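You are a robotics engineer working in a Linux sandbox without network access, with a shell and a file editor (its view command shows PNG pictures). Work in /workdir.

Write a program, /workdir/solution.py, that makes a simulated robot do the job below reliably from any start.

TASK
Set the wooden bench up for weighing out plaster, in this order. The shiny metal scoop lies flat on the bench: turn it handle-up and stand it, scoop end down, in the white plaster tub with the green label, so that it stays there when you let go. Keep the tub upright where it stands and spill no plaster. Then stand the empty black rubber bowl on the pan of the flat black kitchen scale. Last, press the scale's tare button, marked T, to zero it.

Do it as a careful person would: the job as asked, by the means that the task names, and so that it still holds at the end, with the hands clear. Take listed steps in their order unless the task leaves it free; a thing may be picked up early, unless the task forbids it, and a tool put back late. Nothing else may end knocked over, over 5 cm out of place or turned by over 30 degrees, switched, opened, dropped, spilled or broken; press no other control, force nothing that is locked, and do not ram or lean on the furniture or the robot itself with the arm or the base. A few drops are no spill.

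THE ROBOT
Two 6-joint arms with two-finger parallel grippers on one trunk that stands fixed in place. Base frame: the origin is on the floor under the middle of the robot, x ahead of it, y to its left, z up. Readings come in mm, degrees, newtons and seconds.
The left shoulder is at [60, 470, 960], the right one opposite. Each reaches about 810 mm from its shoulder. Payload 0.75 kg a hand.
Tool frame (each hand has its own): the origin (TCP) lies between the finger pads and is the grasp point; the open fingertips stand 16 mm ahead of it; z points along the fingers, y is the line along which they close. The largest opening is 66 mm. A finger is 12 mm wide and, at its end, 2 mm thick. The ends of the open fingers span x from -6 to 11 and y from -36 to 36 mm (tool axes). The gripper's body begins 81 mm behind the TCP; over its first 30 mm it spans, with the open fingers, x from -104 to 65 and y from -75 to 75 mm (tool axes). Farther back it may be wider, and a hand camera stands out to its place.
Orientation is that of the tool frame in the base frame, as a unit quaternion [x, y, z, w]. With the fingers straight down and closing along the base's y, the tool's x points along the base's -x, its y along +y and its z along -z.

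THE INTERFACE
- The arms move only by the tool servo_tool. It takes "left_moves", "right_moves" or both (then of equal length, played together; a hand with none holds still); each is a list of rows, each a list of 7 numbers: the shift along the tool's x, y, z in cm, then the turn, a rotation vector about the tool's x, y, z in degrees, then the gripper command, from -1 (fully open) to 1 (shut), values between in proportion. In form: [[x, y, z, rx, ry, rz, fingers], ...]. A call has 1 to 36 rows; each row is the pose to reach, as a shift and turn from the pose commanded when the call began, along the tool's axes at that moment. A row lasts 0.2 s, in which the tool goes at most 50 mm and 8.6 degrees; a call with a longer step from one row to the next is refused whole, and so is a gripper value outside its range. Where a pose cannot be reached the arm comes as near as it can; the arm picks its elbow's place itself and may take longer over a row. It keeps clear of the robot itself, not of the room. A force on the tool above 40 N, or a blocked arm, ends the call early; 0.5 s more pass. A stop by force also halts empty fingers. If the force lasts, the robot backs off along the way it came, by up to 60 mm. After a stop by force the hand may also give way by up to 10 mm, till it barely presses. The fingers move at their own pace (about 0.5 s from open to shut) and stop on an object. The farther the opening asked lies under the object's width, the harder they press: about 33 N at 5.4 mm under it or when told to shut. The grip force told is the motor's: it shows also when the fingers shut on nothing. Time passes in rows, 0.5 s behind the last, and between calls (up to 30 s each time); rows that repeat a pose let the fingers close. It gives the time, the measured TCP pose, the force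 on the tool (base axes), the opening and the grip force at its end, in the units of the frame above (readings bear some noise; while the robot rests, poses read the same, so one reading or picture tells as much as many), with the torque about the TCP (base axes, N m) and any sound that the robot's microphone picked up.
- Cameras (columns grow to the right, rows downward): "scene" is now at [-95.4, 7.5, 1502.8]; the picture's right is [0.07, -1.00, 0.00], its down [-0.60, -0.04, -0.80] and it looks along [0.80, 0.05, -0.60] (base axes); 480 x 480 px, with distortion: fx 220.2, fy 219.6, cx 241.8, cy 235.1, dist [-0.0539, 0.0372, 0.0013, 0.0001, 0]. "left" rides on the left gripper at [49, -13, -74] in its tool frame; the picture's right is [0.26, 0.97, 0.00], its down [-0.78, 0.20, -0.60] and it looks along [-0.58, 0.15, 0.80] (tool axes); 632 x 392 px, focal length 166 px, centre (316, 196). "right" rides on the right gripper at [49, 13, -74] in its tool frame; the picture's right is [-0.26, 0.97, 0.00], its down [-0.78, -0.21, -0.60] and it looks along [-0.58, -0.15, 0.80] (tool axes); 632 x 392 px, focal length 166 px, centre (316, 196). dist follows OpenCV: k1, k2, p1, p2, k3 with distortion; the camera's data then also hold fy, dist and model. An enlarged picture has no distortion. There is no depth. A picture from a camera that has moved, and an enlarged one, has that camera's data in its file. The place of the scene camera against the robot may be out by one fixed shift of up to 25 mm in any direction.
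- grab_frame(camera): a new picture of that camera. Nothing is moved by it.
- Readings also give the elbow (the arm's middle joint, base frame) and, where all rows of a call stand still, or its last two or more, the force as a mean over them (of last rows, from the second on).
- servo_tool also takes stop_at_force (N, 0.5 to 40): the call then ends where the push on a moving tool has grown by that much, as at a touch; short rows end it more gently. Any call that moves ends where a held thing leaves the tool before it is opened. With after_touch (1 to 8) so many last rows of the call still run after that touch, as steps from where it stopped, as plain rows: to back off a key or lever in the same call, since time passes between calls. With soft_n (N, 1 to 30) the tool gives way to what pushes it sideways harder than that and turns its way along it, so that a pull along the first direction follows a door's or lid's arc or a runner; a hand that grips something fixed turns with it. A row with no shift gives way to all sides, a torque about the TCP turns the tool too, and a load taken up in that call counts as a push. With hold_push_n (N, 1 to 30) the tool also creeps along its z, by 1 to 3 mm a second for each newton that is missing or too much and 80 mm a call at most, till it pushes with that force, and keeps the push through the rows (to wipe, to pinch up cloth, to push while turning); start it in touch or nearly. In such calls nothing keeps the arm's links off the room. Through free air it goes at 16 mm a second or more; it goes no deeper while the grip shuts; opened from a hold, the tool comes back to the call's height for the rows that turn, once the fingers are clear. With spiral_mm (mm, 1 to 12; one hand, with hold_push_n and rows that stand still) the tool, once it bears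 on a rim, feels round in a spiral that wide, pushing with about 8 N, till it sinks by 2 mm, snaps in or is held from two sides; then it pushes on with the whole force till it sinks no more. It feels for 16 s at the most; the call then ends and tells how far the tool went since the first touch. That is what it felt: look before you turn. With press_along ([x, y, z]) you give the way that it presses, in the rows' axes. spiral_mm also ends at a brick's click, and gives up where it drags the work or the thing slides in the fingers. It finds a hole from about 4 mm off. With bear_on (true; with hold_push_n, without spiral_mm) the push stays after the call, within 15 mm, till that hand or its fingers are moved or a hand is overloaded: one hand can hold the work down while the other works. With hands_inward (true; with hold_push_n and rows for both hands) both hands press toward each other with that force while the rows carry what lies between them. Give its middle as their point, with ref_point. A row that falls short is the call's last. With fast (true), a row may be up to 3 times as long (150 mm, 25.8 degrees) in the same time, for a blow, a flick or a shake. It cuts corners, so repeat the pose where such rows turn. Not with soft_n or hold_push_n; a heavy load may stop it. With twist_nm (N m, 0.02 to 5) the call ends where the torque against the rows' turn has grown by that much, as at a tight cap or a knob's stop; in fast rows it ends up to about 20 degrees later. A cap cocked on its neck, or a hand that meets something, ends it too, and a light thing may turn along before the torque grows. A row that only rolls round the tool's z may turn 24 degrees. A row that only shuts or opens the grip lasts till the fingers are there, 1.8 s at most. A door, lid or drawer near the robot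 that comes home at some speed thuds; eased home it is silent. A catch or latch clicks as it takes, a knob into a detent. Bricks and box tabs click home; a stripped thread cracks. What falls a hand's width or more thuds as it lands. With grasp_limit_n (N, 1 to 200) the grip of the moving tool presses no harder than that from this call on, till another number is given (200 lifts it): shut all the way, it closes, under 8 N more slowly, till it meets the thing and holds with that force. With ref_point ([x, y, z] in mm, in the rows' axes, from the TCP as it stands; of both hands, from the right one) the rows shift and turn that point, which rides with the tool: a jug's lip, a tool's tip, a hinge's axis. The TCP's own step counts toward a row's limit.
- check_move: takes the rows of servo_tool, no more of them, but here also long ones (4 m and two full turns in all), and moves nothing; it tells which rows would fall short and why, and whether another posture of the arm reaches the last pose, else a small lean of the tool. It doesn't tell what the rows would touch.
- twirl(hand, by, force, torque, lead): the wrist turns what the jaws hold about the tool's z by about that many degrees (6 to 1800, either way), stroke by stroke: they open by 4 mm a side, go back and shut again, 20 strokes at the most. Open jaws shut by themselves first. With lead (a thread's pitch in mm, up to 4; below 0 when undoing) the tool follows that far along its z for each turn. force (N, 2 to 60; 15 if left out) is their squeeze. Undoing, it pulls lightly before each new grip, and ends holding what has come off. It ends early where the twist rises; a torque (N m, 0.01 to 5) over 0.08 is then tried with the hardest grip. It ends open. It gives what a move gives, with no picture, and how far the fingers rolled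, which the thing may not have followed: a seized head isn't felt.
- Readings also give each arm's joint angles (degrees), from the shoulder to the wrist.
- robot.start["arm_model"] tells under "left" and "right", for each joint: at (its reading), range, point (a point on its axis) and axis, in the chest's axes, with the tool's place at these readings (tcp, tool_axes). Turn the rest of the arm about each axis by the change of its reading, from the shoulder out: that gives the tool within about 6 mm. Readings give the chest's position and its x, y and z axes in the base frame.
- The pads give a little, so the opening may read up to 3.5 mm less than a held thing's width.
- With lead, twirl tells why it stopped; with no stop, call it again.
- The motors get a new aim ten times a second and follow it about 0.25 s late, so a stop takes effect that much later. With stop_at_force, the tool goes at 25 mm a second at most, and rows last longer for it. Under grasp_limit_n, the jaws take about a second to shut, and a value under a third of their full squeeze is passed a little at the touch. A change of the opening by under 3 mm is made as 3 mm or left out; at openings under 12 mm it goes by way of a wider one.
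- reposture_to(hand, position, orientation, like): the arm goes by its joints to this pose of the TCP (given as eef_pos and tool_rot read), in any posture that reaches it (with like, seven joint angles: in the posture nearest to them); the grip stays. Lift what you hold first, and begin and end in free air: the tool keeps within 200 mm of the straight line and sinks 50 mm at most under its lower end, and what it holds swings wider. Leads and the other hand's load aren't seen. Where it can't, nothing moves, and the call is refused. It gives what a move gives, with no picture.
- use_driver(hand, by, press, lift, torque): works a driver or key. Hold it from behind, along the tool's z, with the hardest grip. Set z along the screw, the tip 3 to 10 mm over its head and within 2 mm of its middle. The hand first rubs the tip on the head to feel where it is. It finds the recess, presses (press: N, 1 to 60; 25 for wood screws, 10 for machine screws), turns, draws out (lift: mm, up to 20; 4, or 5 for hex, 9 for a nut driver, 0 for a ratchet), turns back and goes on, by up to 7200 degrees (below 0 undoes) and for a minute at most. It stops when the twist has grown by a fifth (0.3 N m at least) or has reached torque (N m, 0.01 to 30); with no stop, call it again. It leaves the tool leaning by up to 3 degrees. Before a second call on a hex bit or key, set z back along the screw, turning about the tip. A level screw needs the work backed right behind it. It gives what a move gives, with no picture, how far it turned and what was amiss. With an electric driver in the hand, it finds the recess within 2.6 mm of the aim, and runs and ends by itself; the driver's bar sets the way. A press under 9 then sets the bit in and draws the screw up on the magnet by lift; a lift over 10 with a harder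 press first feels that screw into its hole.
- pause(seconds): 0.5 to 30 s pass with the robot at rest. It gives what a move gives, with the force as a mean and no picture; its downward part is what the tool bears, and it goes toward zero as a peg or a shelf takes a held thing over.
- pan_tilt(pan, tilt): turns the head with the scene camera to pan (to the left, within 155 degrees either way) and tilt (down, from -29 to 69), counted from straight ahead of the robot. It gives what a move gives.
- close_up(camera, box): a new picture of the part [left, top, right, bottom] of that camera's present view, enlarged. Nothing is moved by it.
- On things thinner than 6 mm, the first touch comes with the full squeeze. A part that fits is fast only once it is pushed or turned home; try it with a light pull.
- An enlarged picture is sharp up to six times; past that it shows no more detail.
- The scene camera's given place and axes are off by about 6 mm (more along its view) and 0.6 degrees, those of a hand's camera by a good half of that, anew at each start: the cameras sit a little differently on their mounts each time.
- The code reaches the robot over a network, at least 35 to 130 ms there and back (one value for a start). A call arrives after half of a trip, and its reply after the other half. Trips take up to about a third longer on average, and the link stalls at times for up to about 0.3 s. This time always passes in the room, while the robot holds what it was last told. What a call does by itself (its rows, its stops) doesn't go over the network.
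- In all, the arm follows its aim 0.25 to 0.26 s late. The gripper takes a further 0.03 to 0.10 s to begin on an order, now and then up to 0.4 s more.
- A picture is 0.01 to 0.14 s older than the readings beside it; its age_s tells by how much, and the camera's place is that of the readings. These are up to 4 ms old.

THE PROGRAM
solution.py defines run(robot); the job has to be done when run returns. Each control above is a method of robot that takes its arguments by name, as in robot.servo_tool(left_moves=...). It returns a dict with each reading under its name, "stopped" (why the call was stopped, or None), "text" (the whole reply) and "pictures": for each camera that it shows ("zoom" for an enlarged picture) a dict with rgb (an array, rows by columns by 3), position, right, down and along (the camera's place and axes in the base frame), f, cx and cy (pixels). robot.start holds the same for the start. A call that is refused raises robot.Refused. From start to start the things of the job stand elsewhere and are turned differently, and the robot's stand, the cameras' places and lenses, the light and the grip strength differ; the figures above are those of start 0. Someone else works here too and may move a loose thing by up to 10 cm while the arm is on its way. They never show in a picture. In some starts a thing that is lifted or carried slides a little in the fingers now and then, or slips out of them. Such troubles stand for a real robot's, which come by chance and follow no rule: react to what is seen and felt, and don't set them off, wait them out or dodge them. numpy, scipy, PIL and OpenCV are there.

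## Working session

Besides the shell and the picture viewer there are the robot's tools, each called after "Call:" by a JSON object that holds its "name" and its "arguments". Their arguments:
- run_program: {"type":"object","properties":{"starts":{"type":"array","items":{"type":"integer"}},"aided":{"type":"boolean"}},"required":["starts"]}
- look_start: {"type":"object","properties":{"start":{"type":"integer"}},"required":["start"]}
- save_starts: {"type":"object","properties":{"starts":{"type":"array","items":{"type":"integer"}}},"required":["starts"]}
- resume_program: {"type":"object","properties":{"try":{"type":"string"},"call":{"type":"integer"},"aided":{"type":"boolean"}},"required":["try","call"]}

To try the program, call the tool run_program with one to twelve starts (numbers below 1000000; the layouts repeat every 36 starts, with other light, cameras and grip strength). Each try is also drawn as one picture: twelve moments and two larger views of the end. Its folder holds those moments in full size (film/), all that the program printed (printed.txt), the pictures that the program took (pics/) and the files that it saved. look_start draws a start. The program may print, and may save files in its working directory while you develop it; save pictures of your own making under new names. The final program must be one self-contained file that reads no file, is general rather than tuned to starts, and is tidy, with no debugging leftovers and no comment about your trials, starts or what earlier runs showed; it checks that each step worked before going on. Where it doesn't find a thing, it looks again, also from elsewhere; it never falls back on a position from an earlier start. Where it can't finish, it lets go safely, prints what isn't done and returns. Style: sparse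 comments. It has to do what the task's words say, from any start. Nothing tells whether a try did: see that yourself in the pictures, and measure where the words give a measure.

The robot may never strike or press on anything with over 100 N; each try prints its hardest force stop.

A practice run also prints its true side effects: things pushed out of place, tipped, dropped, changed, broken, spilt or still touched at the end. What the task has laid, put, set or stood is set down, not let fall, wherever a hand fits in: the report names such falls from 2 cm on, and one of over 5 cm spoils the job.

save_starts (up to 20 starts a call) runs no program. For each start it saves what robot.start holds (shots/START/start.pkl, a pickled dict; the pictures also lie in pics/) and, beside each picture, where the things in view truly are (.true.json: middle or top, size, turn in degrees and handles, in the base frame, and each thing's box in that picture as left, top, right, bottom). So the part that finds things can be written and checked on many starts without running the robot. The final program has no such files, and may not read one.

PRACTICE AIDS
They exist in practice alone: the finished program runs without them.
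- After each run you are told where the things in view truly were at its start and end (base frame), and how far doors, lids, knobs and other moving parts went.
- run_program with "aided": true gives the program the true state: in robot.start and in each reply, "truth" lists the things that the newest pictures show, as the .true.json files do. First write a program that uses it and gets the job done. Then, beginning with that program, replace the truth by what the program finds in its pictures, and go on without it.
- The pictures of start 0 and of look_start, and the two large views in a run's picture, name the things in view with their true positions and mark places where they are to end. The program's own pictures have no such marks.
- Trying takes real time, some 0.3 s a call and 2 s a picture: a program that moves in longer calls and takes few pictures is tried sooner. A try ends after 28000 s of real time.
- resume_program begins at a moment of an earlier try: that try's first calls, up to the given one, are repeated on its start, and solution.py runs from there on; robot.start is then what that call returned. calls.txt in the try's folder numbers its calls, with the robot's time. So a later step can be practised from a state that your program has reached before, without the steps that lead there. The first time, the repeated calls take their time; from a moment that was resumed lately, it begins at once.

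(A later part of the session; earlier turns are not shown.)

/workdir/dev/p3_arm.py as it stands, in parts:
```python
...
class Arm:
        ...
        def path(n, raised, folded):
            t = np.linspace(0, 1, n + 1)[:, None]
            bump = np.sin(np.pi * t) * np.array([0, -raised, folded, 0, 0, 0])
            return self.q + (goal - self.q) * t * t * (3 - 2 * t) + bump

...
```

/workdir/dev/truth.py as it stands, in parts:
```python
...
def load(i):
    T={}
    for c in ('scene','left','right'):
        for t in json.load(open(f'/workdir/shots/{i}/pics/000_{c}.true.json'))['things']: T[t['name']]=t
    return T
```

View /tmp/s361.png

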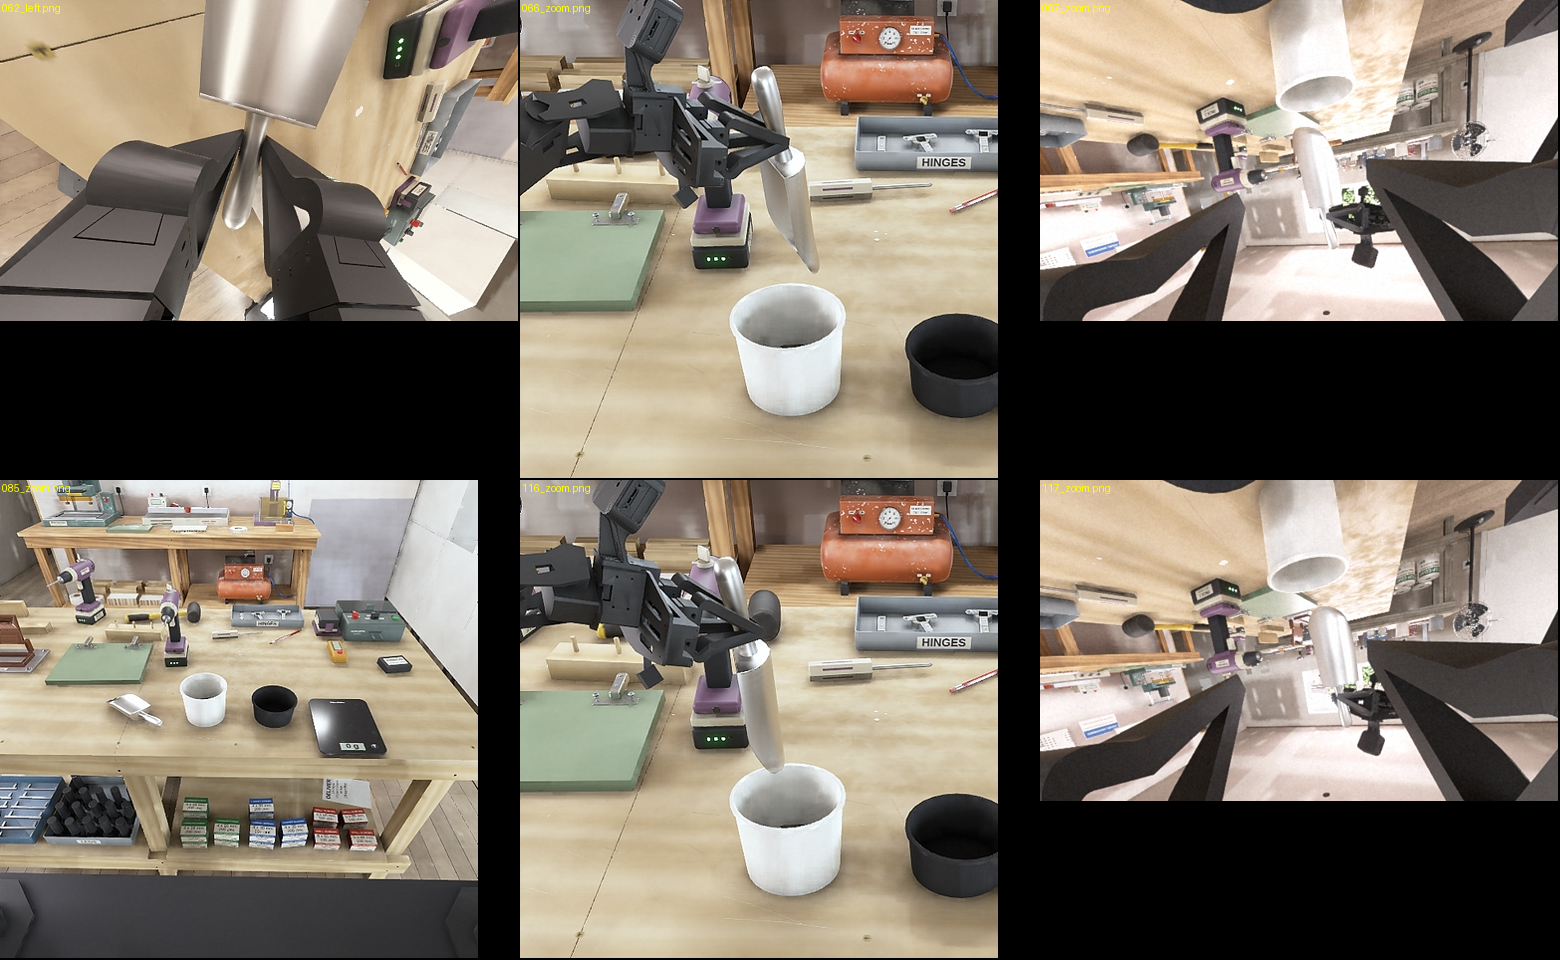

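Call:
{"name": "run_program", "arguments": {"starts": [376,377,378,384,385,387,388,389,390,393,394,395]}}

```text
start 376: the program ran to its end; ended at 187 s after 115 calls; force stops 0; side effects: none; picture: runs/038_start376/film.png
truly, at the start (base frame, mm): flour scoop middle [678.0, 250.0, 901.0], turned -179.0 degrees; plaster tub middle [624.0, 79.0, 930.0], turned 25.0 degrees; rubber bowl middle [660.0, -110.0, 910.0], turned 94.0 degrees; kitchen scale pan top [678.0, -280.0, 898.0], turned -90.0 degrees
truly, at the end (base frame, mm): flour scoop middle [609.0, 106.0, 983.0], turned 119.0 degrees; plaster tub middle [624.0, 80.0, 930.0], turned 25.0 degrees; rubber bowl middle [685.0, -277.0, 928.0], turned 67.0 degrees; kitchen scale tare button middle [574.0, -335.0, 899.0], slid to -0.0 (shut 0.0, open 2.0)
truly, parts that move: kitchen scale tare button slides from 0 (shut) to 2 (open) mm: -0 at the start, -0 to 2 on the way, -0 at the end; laser measure key slides from 0 (shut) to 4 (open) mm: -0 at the start, -0 to -0 on the way, -0 at the end; cordless driver chuck turns from 0 (shut) to 360 (open) degrees: -0 at the start, -0 to -0 on the way, -0 at the end; cordless driver trigger slides from 0 (shut) to 8 (open) mm: -0 at the start, -0 to -0 on the way, -0 at the end; cordless driver direction switch turns from 0 (shut) to 90 (open) degrees: 0 at the start, 0 to 0 on the way, 0 at the end
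Done.

start 377: the program ran to its end; ended at 188 s after 118 calls; force stops 0; side effects: none; picture: runs/038_start377/film.png
truly, at the start (base frame, mm): flour scoop middle [627.0, 382.0, 901.0], turned -120.0 degrees; plaster tub middle [571.0, 145.0, 930.0], turned 51.0 degrees; rubber bowl middle [503.0, -31.0, 910.0], turned 84.0 degrees; kitchen scale pan top [578.0, -230.0, 898.0], turned -90.0 degrees; kitchen scale tare button middle [474.0, -285.0, 899.0], slid to -0.0 (shut 0.0, open 2.0); kitchen scale middle [560.0, -230.0, 889.0], turned -90.0 degrees
truly, at the end (base frame, mm): flour scoop middle [563.0, 173.0, 984.0], turned 104.0 degrees; plaster tub middle [571.0, 145.0, 930.0], turned 52.0 degrees; rubber bowl middle [568.0, -226.0, 928.0], turned 43.0 degrees; kitchen scale pan top [578.0, -230.0, 898.0], turned -90.0 degrees; kitchen scale tare button middle [474.0, -285.0, 899.0], slid to -0.0 (shut 0.0, open 2.0)
truly, parts that move: kitchen scale tare button slides from 0 (shut) to 2 (open) mm: -0 at the start, -0 to 2 on the way, -0 at the end; cordless driver chuck turns from 0 (shut) to 360 (open) degrees: -0 at the start, -0 to -0 on the way, -0 at the end; cordless driver trigger slides from 0 (shut) to 8 (open) mm: -0 at the start, -0 to -0 on the way, -0 at the end; fourth hinge screw slides from 0 (shut) to 10 (open) mm: 0 at the start, 0 to 0 on the way, 0 at the end; third hinge screw slides from 0 (shut) to 10 (open) mm: 0 at the start, 0 to 0 on the way, 0 at the end; cordless driver direction switch turns from 0 (shut) to 90 (open) degrees: 0 at the start, 0 to 0 on the way, 0 at the end; laser measure key slides from 0 (shut) to 4 (open) mm: -0 at the start, -0 to -0 on the way, -0 at the end
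Done.

start 378: the program ran to its end; ended at 241 s after 138 calls; force stops 0; side effects: none; picture: runs/038_start378/film.png
truly, at the start (base frame, mm): flour scoop middle [609.0, 322.0, 901.0], turned -98.0 degrees; plaster tub middle [625.0, 96.0, 930.0], turned -168.0 degrees; rubber bowl middle [595.0, -99.0, 910.0], turned 62.0 degrees; kitchen scale pan top [578.0, -280.0, 898.0], turned -90.0 degrees; kitchen scale middle [560.0, -280.0, 889.0], turned -90.0 degrees
truly, at the end (base frame, mm): flour scoop middle [609.0, 122.0, 986.0], turned 123.0 degrees; plaster tub middle [625.0, 97.0, 930.0], turned -168.0 degrees; rubber bowl middle [583.0, -275.0, 928.0], turned 20.0 degrees; kitchen scale tare button middle [474.0, -335.0, 899.0], slid to -0.0 (shut 0.0, open 2.0)
truly, parts that move: kitchen scale tare button slides from 0 (shut) to 2 (open) mm: -0 at the start, -0 to 2 on the way, -0 at the end; laser measure key slides from 0 (shut) to 4 (open) mm: -0 at the start, -0 to -0 on the way, -0 at the end; cordless driver chuck turns from 0 (shut) to 360 (open) degrees: -0 at the start, -0 to -0 on the way, -0 at the end; cordless driver trigger slides from 0 (shut) to 8 (open) mm: -0 at the start, -0 to -0 on the way, -0 at the end; fourth hinge screw slides from 0 (shut) to 10 (open) mm: 0 at the start, 0 to 0 on the way, 0 at the end; third hinge screw slides from 0 (shut) to 10 (open) mm: 0 at the start, 0 to 0 on the way, 0 at the end; cordless driver direction switch turns from 0 (shut) to 90 (open) degrees: 0 at the start, 0 to 0 on the way, 0 at the end; second hinge screw slides from 0 (shut) to 10 (open) mm: 0 at the start, 0 to 0 on the way, 0 at the end
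Done.

start 384: the program ran to its end; ended at 179 s after 112 calls; force stops 0; side effects: none; picture: runs/038_start384/film.png
truly, at the start (base frame, mm): flour scoop middle [595.0, 194.0, 901.0], turned -151.0 degrees; plaster tub middle [579.0, 8.0, 930.0], turned -87.0 degrees; rubber bowl middle [613.0, -210.0, 910.0], turned 0.0 degrees; kitchen scale pan top [578.0, -380.0, 898.0], turned -90.0 degrees; kitchen scale tare button middle [474.0, -435.0, 899.0], slid to -0.0 (shut 0.0, open 2.0); kitchen scale middle [560.0, -380.0, 889.0], turned -90.0 degrees
truly, at the end (base frame, mm): flour scoop middle [567.0, 36.0, 985.0], turned 112.0 degrees; plaster tub middle [579.0, 9.0, 930.0], turned -87.0 degrees; rubber bowl middle [578.0, -381.0, 928.0], turned 38.0 degrees; kitchen scale tare button middle [474.0, -435.0, 899.0], slid to -0.0 (shut 0.0, open 2.0)
truly, parts that move: kitchen scale tare button slides from 0 (shut) to 2 (open) mm: -0 at the start, -0 to 2 on the way, -0 at the end; cordless driver chuck turns from 0 (shut) to 360 (open) degrees: -0 at the start, -0 to -0 on the way, -0 at the end; cordless driver trigger slides from 0 (shut) to 8 (open) mm: -0 at the start, -0 to -0 on the way, -0 at the end; cordless driver direction switch turns from 0 (shut) to 90 (open) degrees: 0 at the start, 0 to 0 on the way, 0 at the end; laser measure key slides from 0 (shut) to 4 (open) mm: -0 at the start, -0 to -0 on the way, -0 at the end
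Done.

start 385: the program ran to its end; ended at 245 s after 143 calls; force stops 0; side effects: none; picture: runs/038_start385/film.png
truly, at the start (base frame, mm): flour scoop middle [577.0, 357.0, 901.0], turned 140.0 degrees; plaster tub middle [625.0, 89.0, 930.0], turned 61.0 degrees; rubber bowl middle [556.0, -106.0, 910.0], turned 94.0 degrees; kitchen scale pan top [628.0, -280.0, 898.0], turned -90.0 degrees; kitchen scale tare button middle [524.0, -335.0, 899.0], slid to -0.0 (shut 0.0, open 2.0); kitchen scale middle [610.0, -280.0, 889.0], turned -90.0 degrees
truly, at the end (base frame, mm): flour scoop middle [605.0, 113.0, 984.0], turned 122.0 degrees; plaster tub middle [624.0, 90.0, 930.0], turned 61.0 degrees; rubber bowl middle [624.0, -283.0, 928.0], turned 85.0 degrees; kitchen scale tare button middle [524.0, -335.0, 899.0], slid to -0.0 (shut 0.0, open 2.0)
truly, parts that move: kitchen scale tare button slides from 0 (shut) to 2 (open) mm: -0 at the start, -0 to 2 on the way, -0 at the end; laser measure key slides from 0 (shut) to 4 (open) mm: -0 at the start, -0 to -0 on the way, -0 at the end; cordless driver chuck turns from 0 (shut) to 360 (open) degrees: -0 at the start, -0 to -0 on the way, -0 at the end; cordless driver trigger slides from 0 (shut) to 8 (open) mm: -0 at the start, -0 to -0 on the way, -0 at the end; cordless driver direction switch turns from 0 (shut) to 90 (open) degrees: 0 at the start, 0 to 0 on the way, 0 at the end
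Trouble: the left hand has lost its hold.
Done.

start 387: the program ran to its end; ended at 225 s after 142 calls; force stops 5, the hardest at 40 N; side effects: none; picture: runs/038_start387/film.png
truly, at the start (base frame, mm): flour scoop middle [560.0, 278.0, 901.0], turned -124.0 degrees; plaster tub middle [540.0, 86.0, 930.0], turned 0.0 degrees; rubber bowl middle [586.0, -58.0, 910.0], turned -4.0 degrees; kitchen scale pan top [578.0, -230.0, 898.0], turned -90.0 degrees; kitchen scale tare button middle [474.0, -285.0, 899.0], slid to -0.0 (shut 0.0, open 2.0); kitchen scale middle [560.0, -230.0, 889.0], turned -90.0 degrees
truly, at the end (base frame, mm): flour scoop middle [535.0, 117.0, 984.0], turned 109.0 degrees; plaster tub middle [539.0, 88.0, 930.0], turned 1.0 degrees; rubber bowl middle [566.0, -224.0, 928.0], turned 35.0 degrees; kitchen scale pan top [578.0, -230.0, 898.0], turned -90.0 degrees; kitchen scale tare button middle [474.0, -285.0, 899.0], slid to -0.0 (shut 0.0, open 2.0)
truly, parts that move: kitchen scale tare button slides from 0 (shut) to 2 (open) mm: -0 at the start, -0 to 2 on the way, -0 at the end; cordless driver chuck turns from 0 (shut) to 360 (open) degrees: -0 at the start, -0 to -0 on the way, -0 at the end; cordless driver trigger slides from 0 (shut) to 8 (open) mm: -0 at the start, -0 to -0 on the way, -0 at the end; laser measure key slides from 0 (shut) to 4 (open) mm: -0 at the start, -0 to -0 on the way, -0 at the end
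Trouble: the right hand has lost its hold.
Trouble: the right arm is held up on its way.
Done.

start 388: the program ran to its end; ended at 232 s after 134 calls; force stops 0; side effects: none; picture: runs/038_start388/film.png
truly, at the start (base frame, mm): flour scoop middle [596.0, 329.0, 901.0], turned 28.0 degrees; plaster tub middle [684.0, 104.0, 930.0], turned 104.0 degrees; rubber bowl middle [496.0, 93.0, 910.0], turned -87.0 degrees; kitchen scale pan top [578.0, -180.0, 898.0], turned -90.0 degrees; kitchen scale tare button middle [474.0, -235.0, 899.0], slid to -0.0 (shut 0.0, open 2.0); kitchen scale middle [560.0, -180.0, 889.0], turned -90.0 degrees
truly, at the end (base frame, mm): flour scoop middle [653.0, 111.0, 982.0], turned 165.0 degrees; plaster tub middle [682.0, 106.0, 930.0], turned 101.0 degrees; rubber bowl middle [573.0, -184.0, 928.0], turned -86.0 degrees; kitchen scale tare button middle [474.0, -235.0, 899.0], slid to -0.0 (shut 0.0, open 2.0)
truly, parts that move: kitchen scale tare button slides from 0 (shut) to 2 (open) mm: -0 at the start, -0 to 2 on the way, -0 at the end; laser measure key slides from 0 (shut) to 4 (open) mm: -0 at the start, -0 to -0 on the way, -0 at the end; cordless driver chuck turns from 0 (shut) to 360 (open) degrees: -0 at the start, -0 to -0 on the way, -0 at the end; cordless driver trigger slides from 0 (shut) to 8 (open) mm: -0 at the start, -0 to -0 on the way, -0 at the end; cordless driver direction switch turns from 0 (shut) to 90 (open) degrees: 0 at the start, 0 to 0 on the way, 0 at the end; fourth hinge screw slides from 0 (shut) to 10 (open) mm: 0 at the start, 0 to 0 on the way, 0 at the end; third hinge screw slides from 0 (shut) to 10 (open) mm: 0 at the start, 0 to 0 on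 the way, 0 at the end
Trouble: the bowl has moved.
Done.

start 389: the program ran to its end; ended at 185 s after 115 calls; force stops 0; side effects: none; picture: runs/038_start389/film.png
truly, at the start (base frame, mm): flour scoop middle [572.0, 360.0, 901.0], turned 76.0 degrees; plaster tub middle [595.0, 106.0, 930.0], turned 171.0 degrees; rubber bowl middle [608.0, -84.0, 910.0], turned 88.0 degrees; kitchen scale pan top [578.0, -280.0, 898.0], turned -90.0 degrees; kitchen scale tare button middle [474.0, -335.0, 899.0], slid to -0.0 (shut 0.0, open 2.0); kitchen scale middle [560.0, -280.0, 889.0], turned -90.0 degrees
truly, at the end (base frame, mm): flour scoop middle [578.0, 130.0, 984.0], turned 123.0 degrees; plaster tub middle [595.0, 107.0, 930.0], turned 171.0 degrees; rubber bowl middle [581.0, -278.0, 928.0], turned 46.0 degrees; kitchen scale tare button middle [474.0, -335.0, 899.0], slid to -0.0 (shut 0.0, open 2.0)
truly, parts that move: kitchen scale tare button slides from 0 (shut) to 2 (open) mm: -0 at the start, -0 to 2 on the way, -0 at the end; laser measure key slides from 0 (shut) to 4 (open) mm: -0 at the start, -0 to -0 on the way, -0 at the end; cordless driver chuck turns from 0 (shut) to 360 (open) degrees: -0 at the start, -0 to -0 on the way, -0 at the end; cordless driver trigger slides from 0 (shut) to 8 (open) mm: -0 at the start, -0 to -0 on the way, -0 at the end; cordless driver direction switch turns from 0 (shut) to 90 (open) degrees: 0 at the start, 0 to 0 on the way, 0 at the end
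Done.

start 390: the program ran to its end; ended at 187 s after 113 calls; force stops 0; side effects: none; picture: runs/038_start390/film.png
truly, at the start (base frame, mm): flour scoop middle [532.0, 358.0, 901.0], turned -84.0 degrees; plaster tub middle [526.0, 81.0, 930.0], turned -1.0 degrees; rubber bowl middle [631.0, -87.0, 910.0], turned 80.0 degrees; kitchen scale pan top [578.0, -280.0, 898.0], turned -90.0 degrees; kitchen scale tare button middle [474.0, -335.0, 899.0], slid to -0.0 (shut 0.0, open 2.0); kitchen scale middle [560.0, -280.0, 889.0], turned -90.0 degrees
truly, at the end (base frame, mm): flour scoop middle [507.0, 104.0, 985.0], turned 126.0 degrees; plaster tub middle [526.0, 81.0, 930.0], turned 0.0 degrees; rubber bowl middle [583.0, -297.0, 928.0], turned 14.0 degrees; kitchen scale tare button middle [474.0, -335.0, 899.0], slid to -0.0 (shut 0.0, open 2.0)
truly, parts that move: kitchen scale tare button slides from 0 (shut) to 2 (open) mm: -0 at the start, -0 to 2 on the way, -0 at the end; laser measure key slides from 0 (shut) to 4 (open) mm: -0 at the start, -0 to -0 on the way, -0 at the end; cordless driver chuck turns from 0 (shut) to 360 (open) degrees: -0 at the start, -0 to -0 on the way, -0 at the end; cordless driver trigger slides from 0 (shut) to 8 (open) mm: -0 at the start, -0 to -0 on the way, -0 at the end; third hinge screw slides from 0 (shut) to 10 (open) mm: 0 at the start, 0 to 0 on the way, 0 at the end; cordless driver direction switch turns from 0 (shut) to 90 (open) degrees: 0 at the start, 0 to 0 on the way, 0 at the end; fourth hinge screw slides from 0 (shut) to 10 (open) mm: 0 at the start, 0 to 0 on the way, 0 at the end
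Done.

start 393: the program ran to its end; ended at 195 s after 113 calls; force stops 0; side effects: none; picture: runs/038_start393/film.png
truly, at the start (base frame, mm): flour scoop middle [668.0, 281.0, 901.0], turned 130.0 degrees; plaster tub middle [626.0, 71.0, 930.0], turned 68.0 degrees; rubber bowl middle [672.0, -111.0, 910.0], turned 80.0 degrees; kitchen scale pan top [628.0, -280.0, 898.0], turned -90.0 degrees; kitchen scale middle [610.0, -280.0, 889.0], turned -90.0 degrees
truly, at the end (base frame, mm): flour scoop middle [606.0, 92.0, 979.0], turned 125.0 degrees; plaster tub middle [626.0, 72.0, 930.0], turned 68.0 degrees; rubber bowl middle [639.0, -281.0, 928.0], turned 42.0 degrees; kitchen scale pan top [628.0, -280.0, 898.0], turned -90.0 degrees; kitchen scale tare button middle [524.0, -335.0, 899.0], slid to -0.0 (shut 0.0, open 2.0)
truly, parts that move: kitchen scale tare button slides from 0 (shut) to 2 (open) mm: -0 at the start, -0 to 2 on the way, -0 at the end; laser measure key slides from 0 (shut) to 4 (open) mm: -0 at the start, -0 to -0 on the way, -0 at the end; cordless driver chuck turns from 0 (shut) to 360 (open) degrees: -0 at the start, -0 to -0 on the way, -0 at the end; cordless driver trigger slides from 0 (shut) to 8 (open) mm: -0 at the start, -0 to -0 on the way, -0 at the end; cordless driver direction switch turns from 0 (shut) to 90 (open) degrees: 0 at the start, 0 to 0 on the way, 0 at the end
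Done.

start 394: the program ran to its end; ended at 278 s after 161 calls; force stops 0; side effects: none; picture: runs/038_start394/film.png
truly, at the start (base frame, mm): flour scoop middle [616.0, 333.0, 901.0], turned -61.0 degrees; plaster tub middle [586.0, 93.0, 930.0], turned 62.0 degrees; rubber bowl middle [606.0, -93.0, 910.0], turned 1.0 degrees; kitchen scale pan top [628.0, -280.0, 898.0], turned -90.0 degrees; kitchen scale middle [610.0, -280.0, 889.0], turned -90.0 degrees
truly, at the end (base frame, mm): flour scoop middle [572.0, 119.0, 984.0], turned 114.0 degrees; plaster tub middle [586.0, 94.0, 930.0], turned 62.0 degrees; rubber bowl middle [617.0, -267.0, 928.0], turned 28.0 degrees; kitchen scale pan top [628.0, -280.0, 898.0], turned -90.0 degrees; kitchen scale tare button middle [524.0, -335.0, 899.0], slid to -0.0 (shut 0.0, open 2.0)
truly, parts that move: kitchen scale tare button slides from 0 (shut) to 2 (open) mm: -0 at the start, -0 to 2 on the way, -0 at the end; cordless driver chuck turns from 0 (shut) to 360 (open) degrees: -0 at the start, -0 to -0 on the way, -0 at the end; cordless driver trigger slides from 0 (shut) to 8 (open) mm: -0 at the start, -0 to -0 on the way, -0 at the end; fourth hinge screw slides from 0 (shut) to 10 (open) mm: 0 at the start, 0 to 0 on the way, 0 at the end; third hinge screw slides from 0 (shut) to 10 (open) mm: 0 at the start, 0 to 0 on the way, 0 at the end; cordless driver direction switch turns from 0 (shut) to 90 (open) degrees: 0 at the start, 0 to 0 on the way, 0 at the end; second hinge screw slides from 0 (shut) to 10 (open) mm: 0 at the start, 0 to 0 on the way, 0 at the end; first hinge screw slides from 0 (shut) to 10 (open) mm: 0 at the start, 0 to 0 on the way, 0 at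 the end
Trouble: the left hand has lost its hold.
Done.

start 395: the program ran to its end; ended at 247 s after 143 calls; force stops 0; side effects: none; picture: runs/038_start395/film.png
truly, at the start (base frame, mm): flour scoop middle [554.0, 262.0, 901.0], turned 4.0 degrees; plaster tub middle [555.0, 137.0, 930.0], turned 3.0 degrees; rubber bowl middle [549.0, -39.0, 910.0], turned 45.0 degrees; kitchen scale pan top [578.0, -230.0, 898.0], turned -90.0 degrees; kitchen scale middle [560.0, -230.0, 889.0], turned -90.0 degrees
truly, at the end (base frame, mm): flour scoop middle [537.0, 160.0, 981.0], turned 124.0 degrees; plaster tub middle [554.0, 137.0, 930.0], turned 3.0 degrees; rubber bowl middle [586.0, -239.0, 928.0], turned -3.0 degrees; kitchen scale pan top [578.0, -230.0, 898.0], turned -90.0 degrees; kitchen scale tare button middle [474.0, -285.0, 899.0], slid to -0.0 (shut 0.0, open 2.0)
truly, parts that move: kitchen scale tare button slides from 0 (shut) to 2 (open) mm: -0 at the start, -0 to 2 on the way, -0 at the end; cordless driver chuck turns from 0 (shut) to 360 (open) degrees: -0 at the start, -0 to -0 on the way, -0 at the end; cordless driver trigger slides from 0 (shut) to 8 (open) mm: -0 at the start, -0 to -0 on the way, -0 at the end; cordless driver direction switch turns from 0 (shut) to 90 (open) degrees: 0 at the start, 0 to 0 on the way, 0 at the end; fourth hinge screw slides from 0 (shut) to 10 (open) mm: 0 at the start, 0 to 0 on the way, 0 at the end; third hinge screw slides from 0 (shut) to 10 (open) mm: 0 at the start, 0 to 0 on the way, 0 at the end; second hinge screw slides from 0 (shut) to 10 (open) mm: 0 at the start, 0 to 0 on the way, 0 at the end; laser measure key slides from 0 (shut) to 4 (open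) mm: -0 at the start, -0 to -0 on the way, -0 at the end
Done.
```

```bash
cd /workdir && python3 - <<'E'
import glob,os
from PIL import Image, ImageDraw
ds=sorted(glob.glob('runs/038_start*'))
W=Image.new('RGB',(6*250,4*250))
for i,d in enumerate(ds):
    fs=sorted(glob.glob(d+'/pics/*.png'))
    z=[f for f in fs if 'zoom' in f][-5:]
    for j,f in enumerate([z[2],z[4]]):
        im=Image.open(f).convert('RGB'); im.thumbnail((248,248))
        x=((i%3)*2+j)*250;y=(i//3)*250
        W.paste(im,(x,y))
        ImageDraw.Draw(W).text((x+2,y+2),d[-3:]+' '+os.path.basename(f),fill=(255,255,0))
W.save('/tmp/end3.png')
E
cat runs/038_start387/calls.txt | sed -n 55,142p | tr '\n' ';'; echo; ls runs/038_start387/pics | grep png | tr '\n' ' '; ls runs/038_start387/film
```

```text
55 88.1 s servo_tool;56 89.2 s pause;57 89.3 s close_up;58 89.5 s close_up;59 97.4 s servo_tool;60 97.4 s close_up;61 98.8 s close_up;62 99.4 s close_up;63 100.2 s close_up;64 109.1 s servo_tool;65 111.0 s servo_tool;66 112.2 s pause;67 112.2 s grab_frame;68 114.2 s servo_tool;69 115.4 s pause;70 115.4 s grab_frame;71 117.4 s servo_tool;72 118.5 s pause;73 118.6 s grab_frame;74 120.9 s servo_tool;75 122.1 s servo_tool;76 123.0 s servo_tool;77 124.4 s servo_tool;78 125.6 s servo_tool;79 126.4 s reposture_to;80 127.5 s servo_tool;81 129.8 s servo_tool;82 131.0 s servo_tool;83 131.8 s reposture_to;84 132.4 s servo_tool;85 133.2 s reposture_to;86 134.5 s servo_tool;87 135.2 s reposture_to;88 142.8 s servo_tool;89 145.6 s servo_tool;90 145.6 s close_up;91 146.8 s close_up;92 147.4 s close_up;93 148.2 s close_up;94 156.8 s servo_tool;95 159.2 s servo_tool;96 160.3 s pause;97 160.3 s grab_frame;98 162.3 s servo_tool;99 163.4 s pause;100 163.5 s grab_frame;101 165.2 s servo_tool;102 166.7 s servo_tool;103 168.3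 s servo_tool;104 171.2 s servo_tool;105 172.2 s servo_tool;106 173.4 s servo_tool;107 174.5 s servo_tool;108 175.7 s servo_tool;109 176.8 s servo_tool;110 178.0 s servo_tool;111 179.1 s servo_tool;112 180.5 s servo_tool;113 182.4 s servo_tool;114 189.2 s servo_tool;115 189.3 s close_up;116 190.3 s close_up;117 190.8 s close_up;118 191.6 s close_up;119 198.1 s servo_tool;120 199.3 s pause;121 199.3 s grab_frame;122 200.8 s pause;123 200.8 s grab_frame;124 203.3 s servo_tool;125 204.4 s pause;126 204.5 s grab_frame;127 205.8 s servo_tool;128 206.9 s pause;129 207.0 s grab_frame;130 208.3 s servo_tool;131 209.2 s servo_tool;132 210.2 s servo_tool;133 211.1 s servo_tool;134 212.1 s servo_tool;135 213.0 s servo_tool;136 215.4 s servo_tool;137 221.8 s servo_tool;138 221.8 s close_up;139 223.0 s close_up;140 223.5 s close_up;141 224.3 s close_up;142 224.5 s close_up;
000_left.png 000_right.png 000_scene.png 004_scene.png 005_zoom.png 006_zoom.png 007_zoom.png 008_zoom.png 009_zoom.png 014_right.png 017_scene.png 018_right.png 020_zoom.png 021_zoom.png 025_left.png 028_left.png 034_left.png 038_zoom.png 039_zoom.png 042_zoom.png 043_zoom.png 068_zoom.png 069_zoom.png 072_zoom.png 073_zoom.png 074_zoom.png 075_zoom.png 080_right.png 084_right.png 087_right.png 107_zoom.png 108_zoom.png 109_zoom.png 110_zoom.png 115_right.png 118_right.png 136_zoom.png 137_zoom.png 138_zoom.png 139_zoom.png 143_right.png 145_right.png 148_right.png 151_right.png 162_zoom.png 163_zoom.png 164_zoom.png 165_zoom.png 166_zoom.png 00_0s.png
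01_11s.png
02_25s.png
03_41s.png
04_64s.png
05_76s.png
06_109s.png
07_122s.png
08_157s.png
09_175s.png
10_210s.png
11_225s.png
```

View /tmp/end3.png

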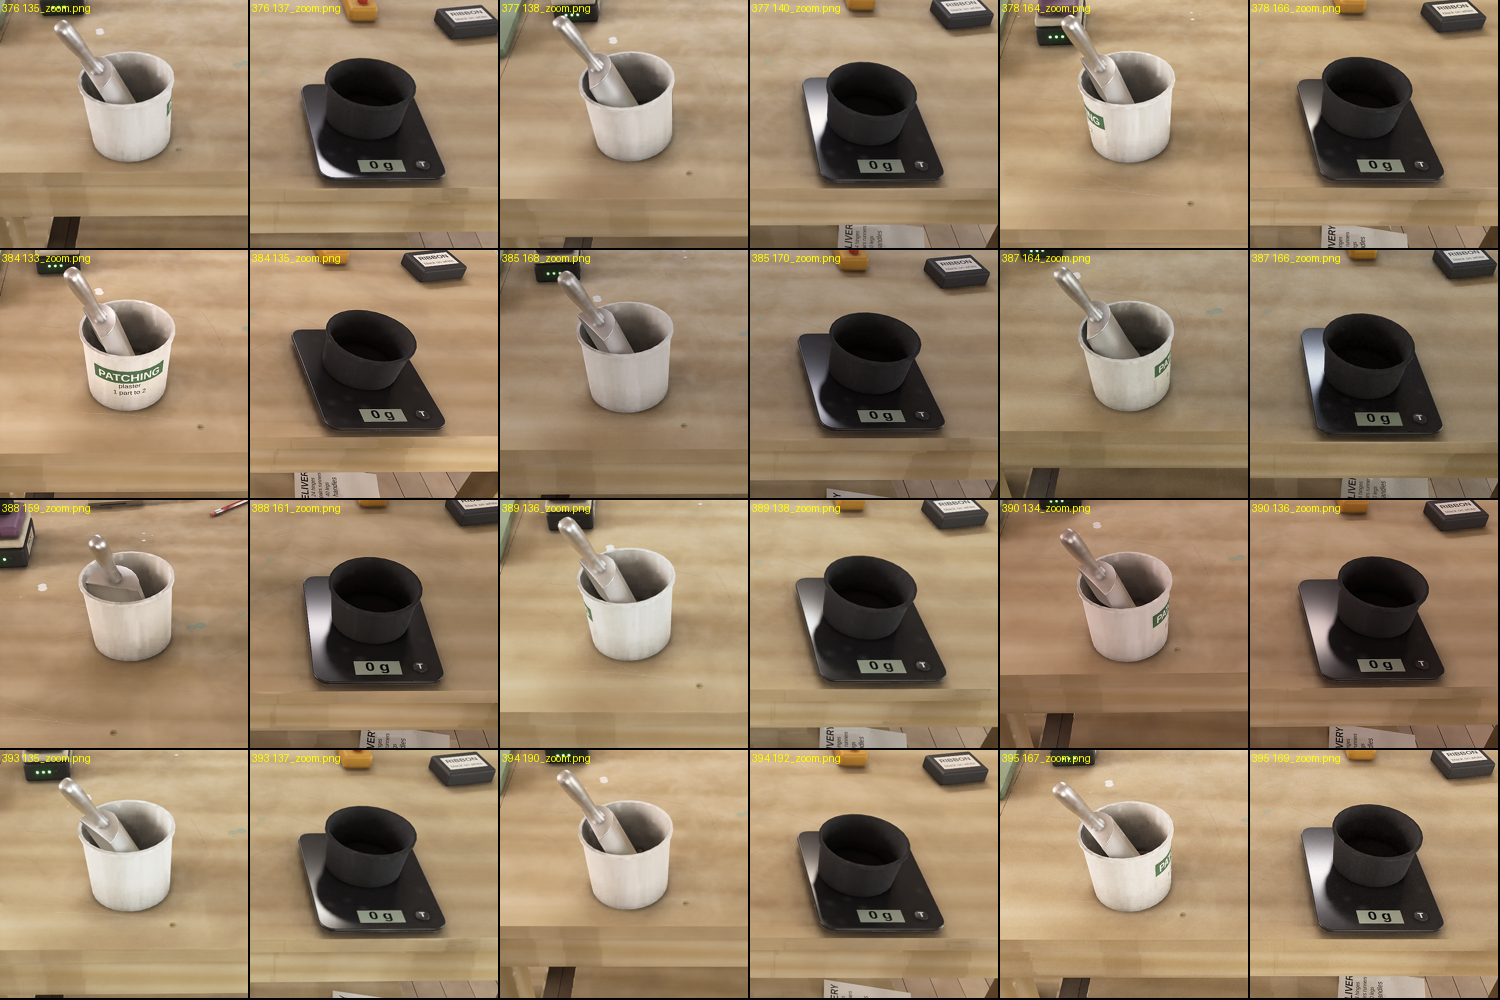

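View /workdir/runs/038_start387/film.png

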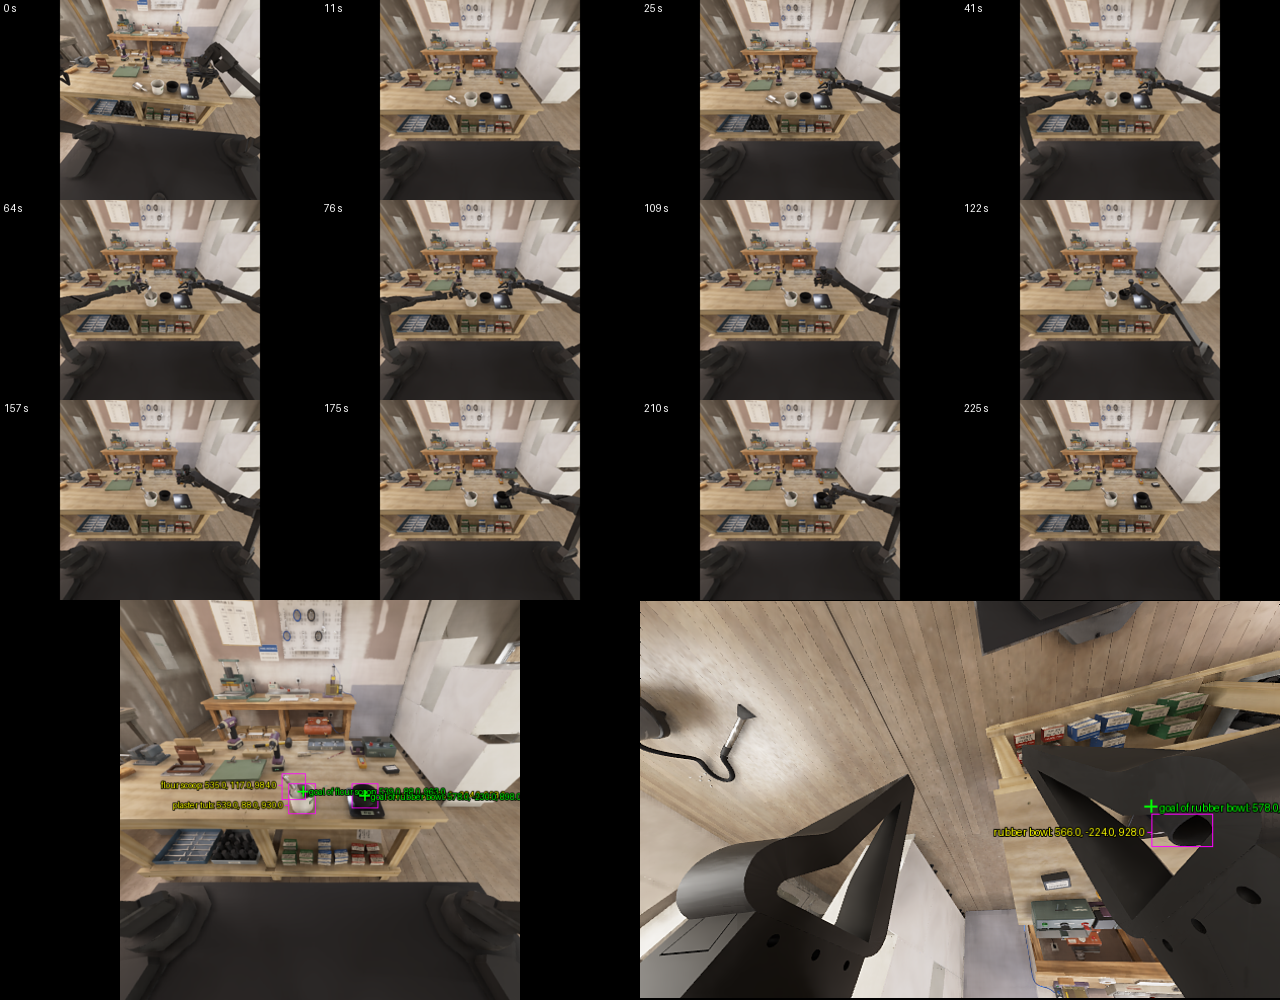

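```bash
cd /workdir && python3 - <<'E'
import os,json
from PIL import Image, ImageDraw
d='runs/038_start387/'
fs=[d+n for n in ['film/06_109s.png','film/07_122s.png','pics/072_zoom.png','pics/080_right.png','pics/084_right.png','pics/087_right.png','pics/107_zoom.png','pics/115_right.png','pics/118_right.png']]
W=Image.new('RGB',(3*560,3*440))
for i,f in enumerate(fs):
    im=Image.open(f).convert('RGB')
    if 'film' in f:
        w,h=im.size; im=im.crop((int(w*.35),int(h*.25),int(w*.9),int(h*.85))); im=im.resize((int(im.width*438/im.height),438))
    im.thumbnail((558,438))
    x=(i%3)*560;y=(i//3)*440
    W.paste(im,(x,y)); ImageDraw.Draw(W).text((x+2,y+2),os.path.basename(f),fill=(255,255,0))
    if 'right' in f:
        j=json.load(open(f[:-3]+'json')); print(f,{k:j[k] for k in j if k in('position','along')})
W.save('/tmp/s387.png')
E
sed -n 396,476p solution.py; sed -n 693,826p solution.py
```

```text
runs/038_start387/pics/080_right.png {'position': [476.2, -129.4, 1066.1], 'along': [0.9085, 0.0389, -0.416]}
runs/038_start387/pics/084_right.png {'position': [492.1, -125.3, 1018.4], 'along': [0.9072, 0.0397, -0.4188]}
runs/038_start387/pics/087_right.png {'position': [550.8, -115.1, 1017.4], 'along': [0.9128, 0.0455, -0.406]}
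runs/038_start387/pics/115_right.png {'position': [493.7, -122.6, 1046.4], 'along': [0.9667, 0.0356, -0.2534]}
runs/038_start387/pics/118_right.png {'position': [524.1, -119.0, 995.6], 'along': [0.9655, 0.0351, -0.258]}

def tool_pose(reply, side):
    return Pose(np.array(reply[side + "_eef_pos"], float), Rotation.from_quat(reply[side + "_tool_rot"]).as_matrix())


@dataclass
class Load:
    """A thing in the hand: its hull, its pose in tool axes, where it came from and the opening that frees it."""
    hull: np.ndarray
    held: Pose
    source: Pose
    opening: float


class Arm:
    """One arm, moved along joint paths with the lag of its soft joints fed forward."""

    def __init__(self, robot, side):
        self.robot, self.side = robot, side
        start = robot.start
        self.shoulder = np.add(start["chest position"], start["arm_model"][side]["point"][1])
        self.signs = np.array([-1, 1, 1, -1, 1, -1]) if side == "left" else np.ones(6)
        self.load = None
        self.read(start)
        self.aim = self.pose
        self.aim_known = False
        self.rising = np.zeros(6, int)
        self.extra_lag = np.zeros((2, 6))
        self.opening = WIDEST

    def read(self, reply):
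        side = self.side
        self.reply = reply
        self.pose = tool_pose(reply, side)
        self.q = np.delete(reply[side + "_joint angles"], 2) * self.signs * DEG + JOINT_ZERO
        self.width = reply[side + "_width"]
        if self.load and self.width < EMPTY:
            self.load = None
            raise Failed(f"the {side} hand has lost its hold")

    def forward(self, q):
        upper = rot_z(q[..., 0]) @ rot_y(q[..., 1])
        fore = upper @ rot_y(q[..., 2])
        tool = fore @ rot_z(q[..., 3]) @ rot_y(q[..., 4]) @ rot_z(q[..., 5])
        return self.shoulder + UPPER_ARM * upper[..., 2] + FOREARM * fore[..., 2] + HAND * tool[..., 2], tool

    def stretch(self, pose):
        return np.linalg.norm(pose.backed(HAND).p - self.shoulder)

    def joints(self, pose, near=None):
        """Elbow-up joint angles, with the wrist bent forward or as near to `near` as can be."""
        wrist = pose.backed(HAND).p - self.shoulder
        span = min(np.linalg.norm(wrist), UPPER_ARM + FOREARM - 1.5)
        yaw, slope = heading(wrist), np.arccos(unit(wrist)[2])
        inner, outer = (np.arccos((a * a + span * span - b * b) / (2 * a * span))
                        for a, b in ((UPPER_ARM, FOREARM), (FOREARM, UPPER_ARM)))
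        m = (rot_z(yaw) @ rot_y(slope + outer)).T @ pose.R
        q = np.array([yaw, slope - inner, inner + outer, np.arctan2(m[1, 2], m[0, 2]),
                      np.arccos(np.clip(m[2, 2], -1, 1)), np.arctan2(m[2, 1], -m[2, 0])])
        if near is None:
            return q
        options = [near + wrap(c - near) for c in (q, q * [1, 1, 1, 1, -1, 1] + [0, 0, 0, np.pi, 0, np.pi])]
        return min(options, key=lambda c: np.abs(c - near).sum())

    def can_reach(self, pose):
        nearest = Pose(*self.forward(np.clip(self.joints(pose, self.q), JOINT_LOW, JOINT_HIGH)))
        return nearest.apart(pose) < 8 and nearest.angle_to(pose) < 5 * DEG

    def strain(self, *poses):
        """How awkward these poses are to pass through in turn: 0 if easy, inf if out of reach."""
        cost, q = 0.0, None
        for pose in poses:
            q, stretch = self.joints(pose, q), self.stretch(pose)
            margin = np.minimum(q - JOINT_LOW, JOINT_HIGH - q)[3:].min()
            if stretch > LONGEST or margin < 0:
                return np.inf
            awkward = [(stretch - 562) / 14, (stretch - 584) / 3, 2 - margin / (7 * DEG), 4 - abs(q[4]) / (7 * DEG)]
            cost = max(cost, (np.maximum(awkward, 0) ** 2).sum())
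        return cost

    def commands(self, path):

@dataclass
class WallGrip:
    """A grip on the bowl's wall, swung along the wall and leaning out from it."""
    azimuth: float
    swing: float
    lean: float
    flip: float
    widths = (EMPTY, 12.0)

    @property
    def opening(self):
        return float(np.interp(self.lean, [20 * DEG, 45 * DEG], [BOWL_OPENING, WIDEST]))

    def rim(self, bowl):
        return bowl.p + rot_z(self.azimuth) @ [57.5, 0, BOWL_HEIGHT]

    def on(self, bowl):
        out = rot_z(self.azimuth)[:, 0]
        down = -np.cos(self.lean) * UP - np.sin(self.lean) * out
        across = np.cos(self.lean) * out - np.sin(self.lean) * UP
        return Pose(self.rim(bowl) + 14 * down, frame(self.flip * across, rot(across * self.swing) @ down))

    def held(self, bowl):
        """The bowl in tool axes, once the pads have tipped it till its wall lies along them."""
        tipped = Pose(self.rim(bowl), rot(rot_z(self.azimuth)[:, 1] * (self.lean - WALL_LEAN)))
        return self.on(bowl).inverse() @ tipped @ Pose(bowl.p - tipped.p)

    def hover(self, bowl):
        return self.on(bowl).backed(25).shifted(30 * UP)

    def looks(self, bowl):
        return [self.hover(bowl).backed(back).shifted(up * UP) for back in (45, 25, 65) for up in (10, 0)]

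    def cost(self, arm, bowl, posts):
        poses = [self.on(bowl), self.hover(bowl)]
        cost = arm.strain(*poses) + (self.swing / (25 * DEG)) ** 2 + ((self.lean - WALL_LEAN) / (12 * DEG)) ** 2
        if cost == np.inf:
            return cost
        cost += (arm.joints(poses[0])[5] / (150 * DEG)) ** 2
        return cost + crowding(poses, hand_points(self.opening)[4:], posts, 30)


def plan_scoop(arm, scoop, tub, posts):
    """Cost and grip of the best way to take the scoop so that it can go straight into the tub."""
    plan = (np.inf, None)
    for pitch in np.arange(0, 36, 5) * DEG:
        standing = plan_standing(arm, tub, HandleGrip(pitch).held(scoop), posts)[0]
        standing += abs(pitch - 20 * DEG) / (20 * DEG)
        if standing < plan[0]:
            grips = [HandleGrip(pitch, lean) for lean in np.arange(-25, 26, 5) * DEG]
            plan = cheapest([plan] + [(standing + grip.cost(arm, scoop, posts), grip) for grip in grips])
    return plan


def plan_any_grip(arm, scoop, posts):
    grips = [HandleGrip(pitch * DEG, lean * DEG) for pitch in range(-35, 41, 5) for lean in range(-40, 41, 5)]
    return cheapest((grip.cost(arm, scoop, posts) + (grip.pitch / (20 * DEG)) ** 2, grip) for grip in grips)


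def free_places(arm, posts, turn):
    """Costs and poses for putting the arm's load down on the bench, turned by steps from how it lay."""
    source, grip, hull = arm.load.source, arm.load.held.inverse(), arm.load.hull
    z, shafts = BENCH_Z - (hull @ source.R[2]).min(), [(*post[:3], np.inf) for post in posts]
    for x, y, yaw in itertools.product(range(550, 676, 25), range(-320, 321, 40), np.arange(-np.pi, np.pi, turn)):
        place = Pose(np.array([x, source.p[1] + y, z]), rot_z(yaw) @ source.R)
        points, tool = place(hull), place @ grip
        if (points[:, :2] > SAFE_LOW).all() and (points[:, :2] < SAFE_HIGH).all():
            cost = arm.strain(tool, tool.backed(50)) + abs(yaw) / (90 * DEG) + place.apart(source) / 150
            if cost < 8:
                cost += crowding([tool], hand_points(50)[8:], posts, 35)
                yield cost + crowding([place.shifted(45 * UP)], hull, shafts, 35), place


def plan_laying(arm, tub, posts):
    """A place to lay the held scoop down in, from which it can go straight into the tub."""
    options = [(cost + HandleGrip(15 * DEG).cost(arm, place, posts), place)
               for cost, place in free_places(arm, posts, 20 * DEG)]
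    for cost, place in ranked(options)[:6]:
        if cost + plan_scoop(arm, place, tub, posts)[0] < np.inf:
            return place
    raise Failed("there is no place to lay the scoop down for a better grip")


def plan_setting(arm, spot, held, posts):
    """Cost and pose of the best way to stand the held bowl on the spot."""
    plan = (np.inf, None)
    for yaw in np.arange(0, 360, 15) * DEG:
        place = Pose(spot, rot_z(yaw))
        tool = place @ held.inverse()
        poses = [tool, tool.shifted(35 * UP), tool.backed(25).shifted(35 * UP)]
        cost = arm.strain(*poses) + (arm.joints(tool)[5] / (150 * DEG)) ** 2
        if cost < plan[0]:
            plan = cheapest([plan, (cost + crowding(poses, hand_points(BOWL_OPENING)[4:], posts, 30), place)])
    return plan


def wall_grips(arm, bowl, posts):
    """Costs and grips for taking the bowl, the best first."""
    grips = itertools.starmap(WallGrip, itertools.product(
        np.arange(0, 360, 10) * DEG, np.arange(-40, 41, 10) * DEG, np.arange(5, 56, 10) * DEG, (1, -1)))
    return ranked((grip.cost(arm, bowl, posts), grip) for grip in grips if arm.stretch(grip.on(bowl)) < LONGEST)


def plan_bowl(arm, bowl, spot, posts):
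    """Cost and grip of the best way to take the bowl to the spot."""
    plan = (np.inf, None)
    for cost, grip in wall_grips(arm, bowl, posts)[:30]:
        if cost < plan[0]:
            plan = cheapest([plan, (cost + plan_setting(arm, spot, grip.held(bowl), posts)[0], grip)])
    return plan


def plan_handover(arm, other, posts):
    """A place to put the held bowl down in, near the other arm."""
    shoulder, places = Pose(other.shoulder), free_places(arm, posts, 30 * DEG)
    cost, place = cheapest((cost + place.apart(shoulder) / 15, place) for cost, place in places
                           if place.apart(shoulder) < arm.load.source.apart(shoulder) - 20)
    if cost == np.inf:
        raise Failed("there is no place to put the bowl down for the other hand")
    return place


def plan_press(arm, button, posts):
    """Cost and tool pose with the shut fingertips on the button."""
    options = []
    for tilt, roll in itertools.product(np.arange(0, 41, 5) * DEG, np.arange(-60, 61, 30) * DEG):
        tool = Pose(button, pointing(heading(button - arm.shoulder), tilt) @ rot_z(roll)).backed(16)
        cost = arm.strain(tool, tool.shifted(100 * UP)) + (tilt / (10 * DEG)) ** 2 + abs(roll)
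        options.append((cost + crowding([tool], hand_points(0)[4:], posts), tool))
    return cheapest(options)


# ---------------------------------------------------------------- the job
```

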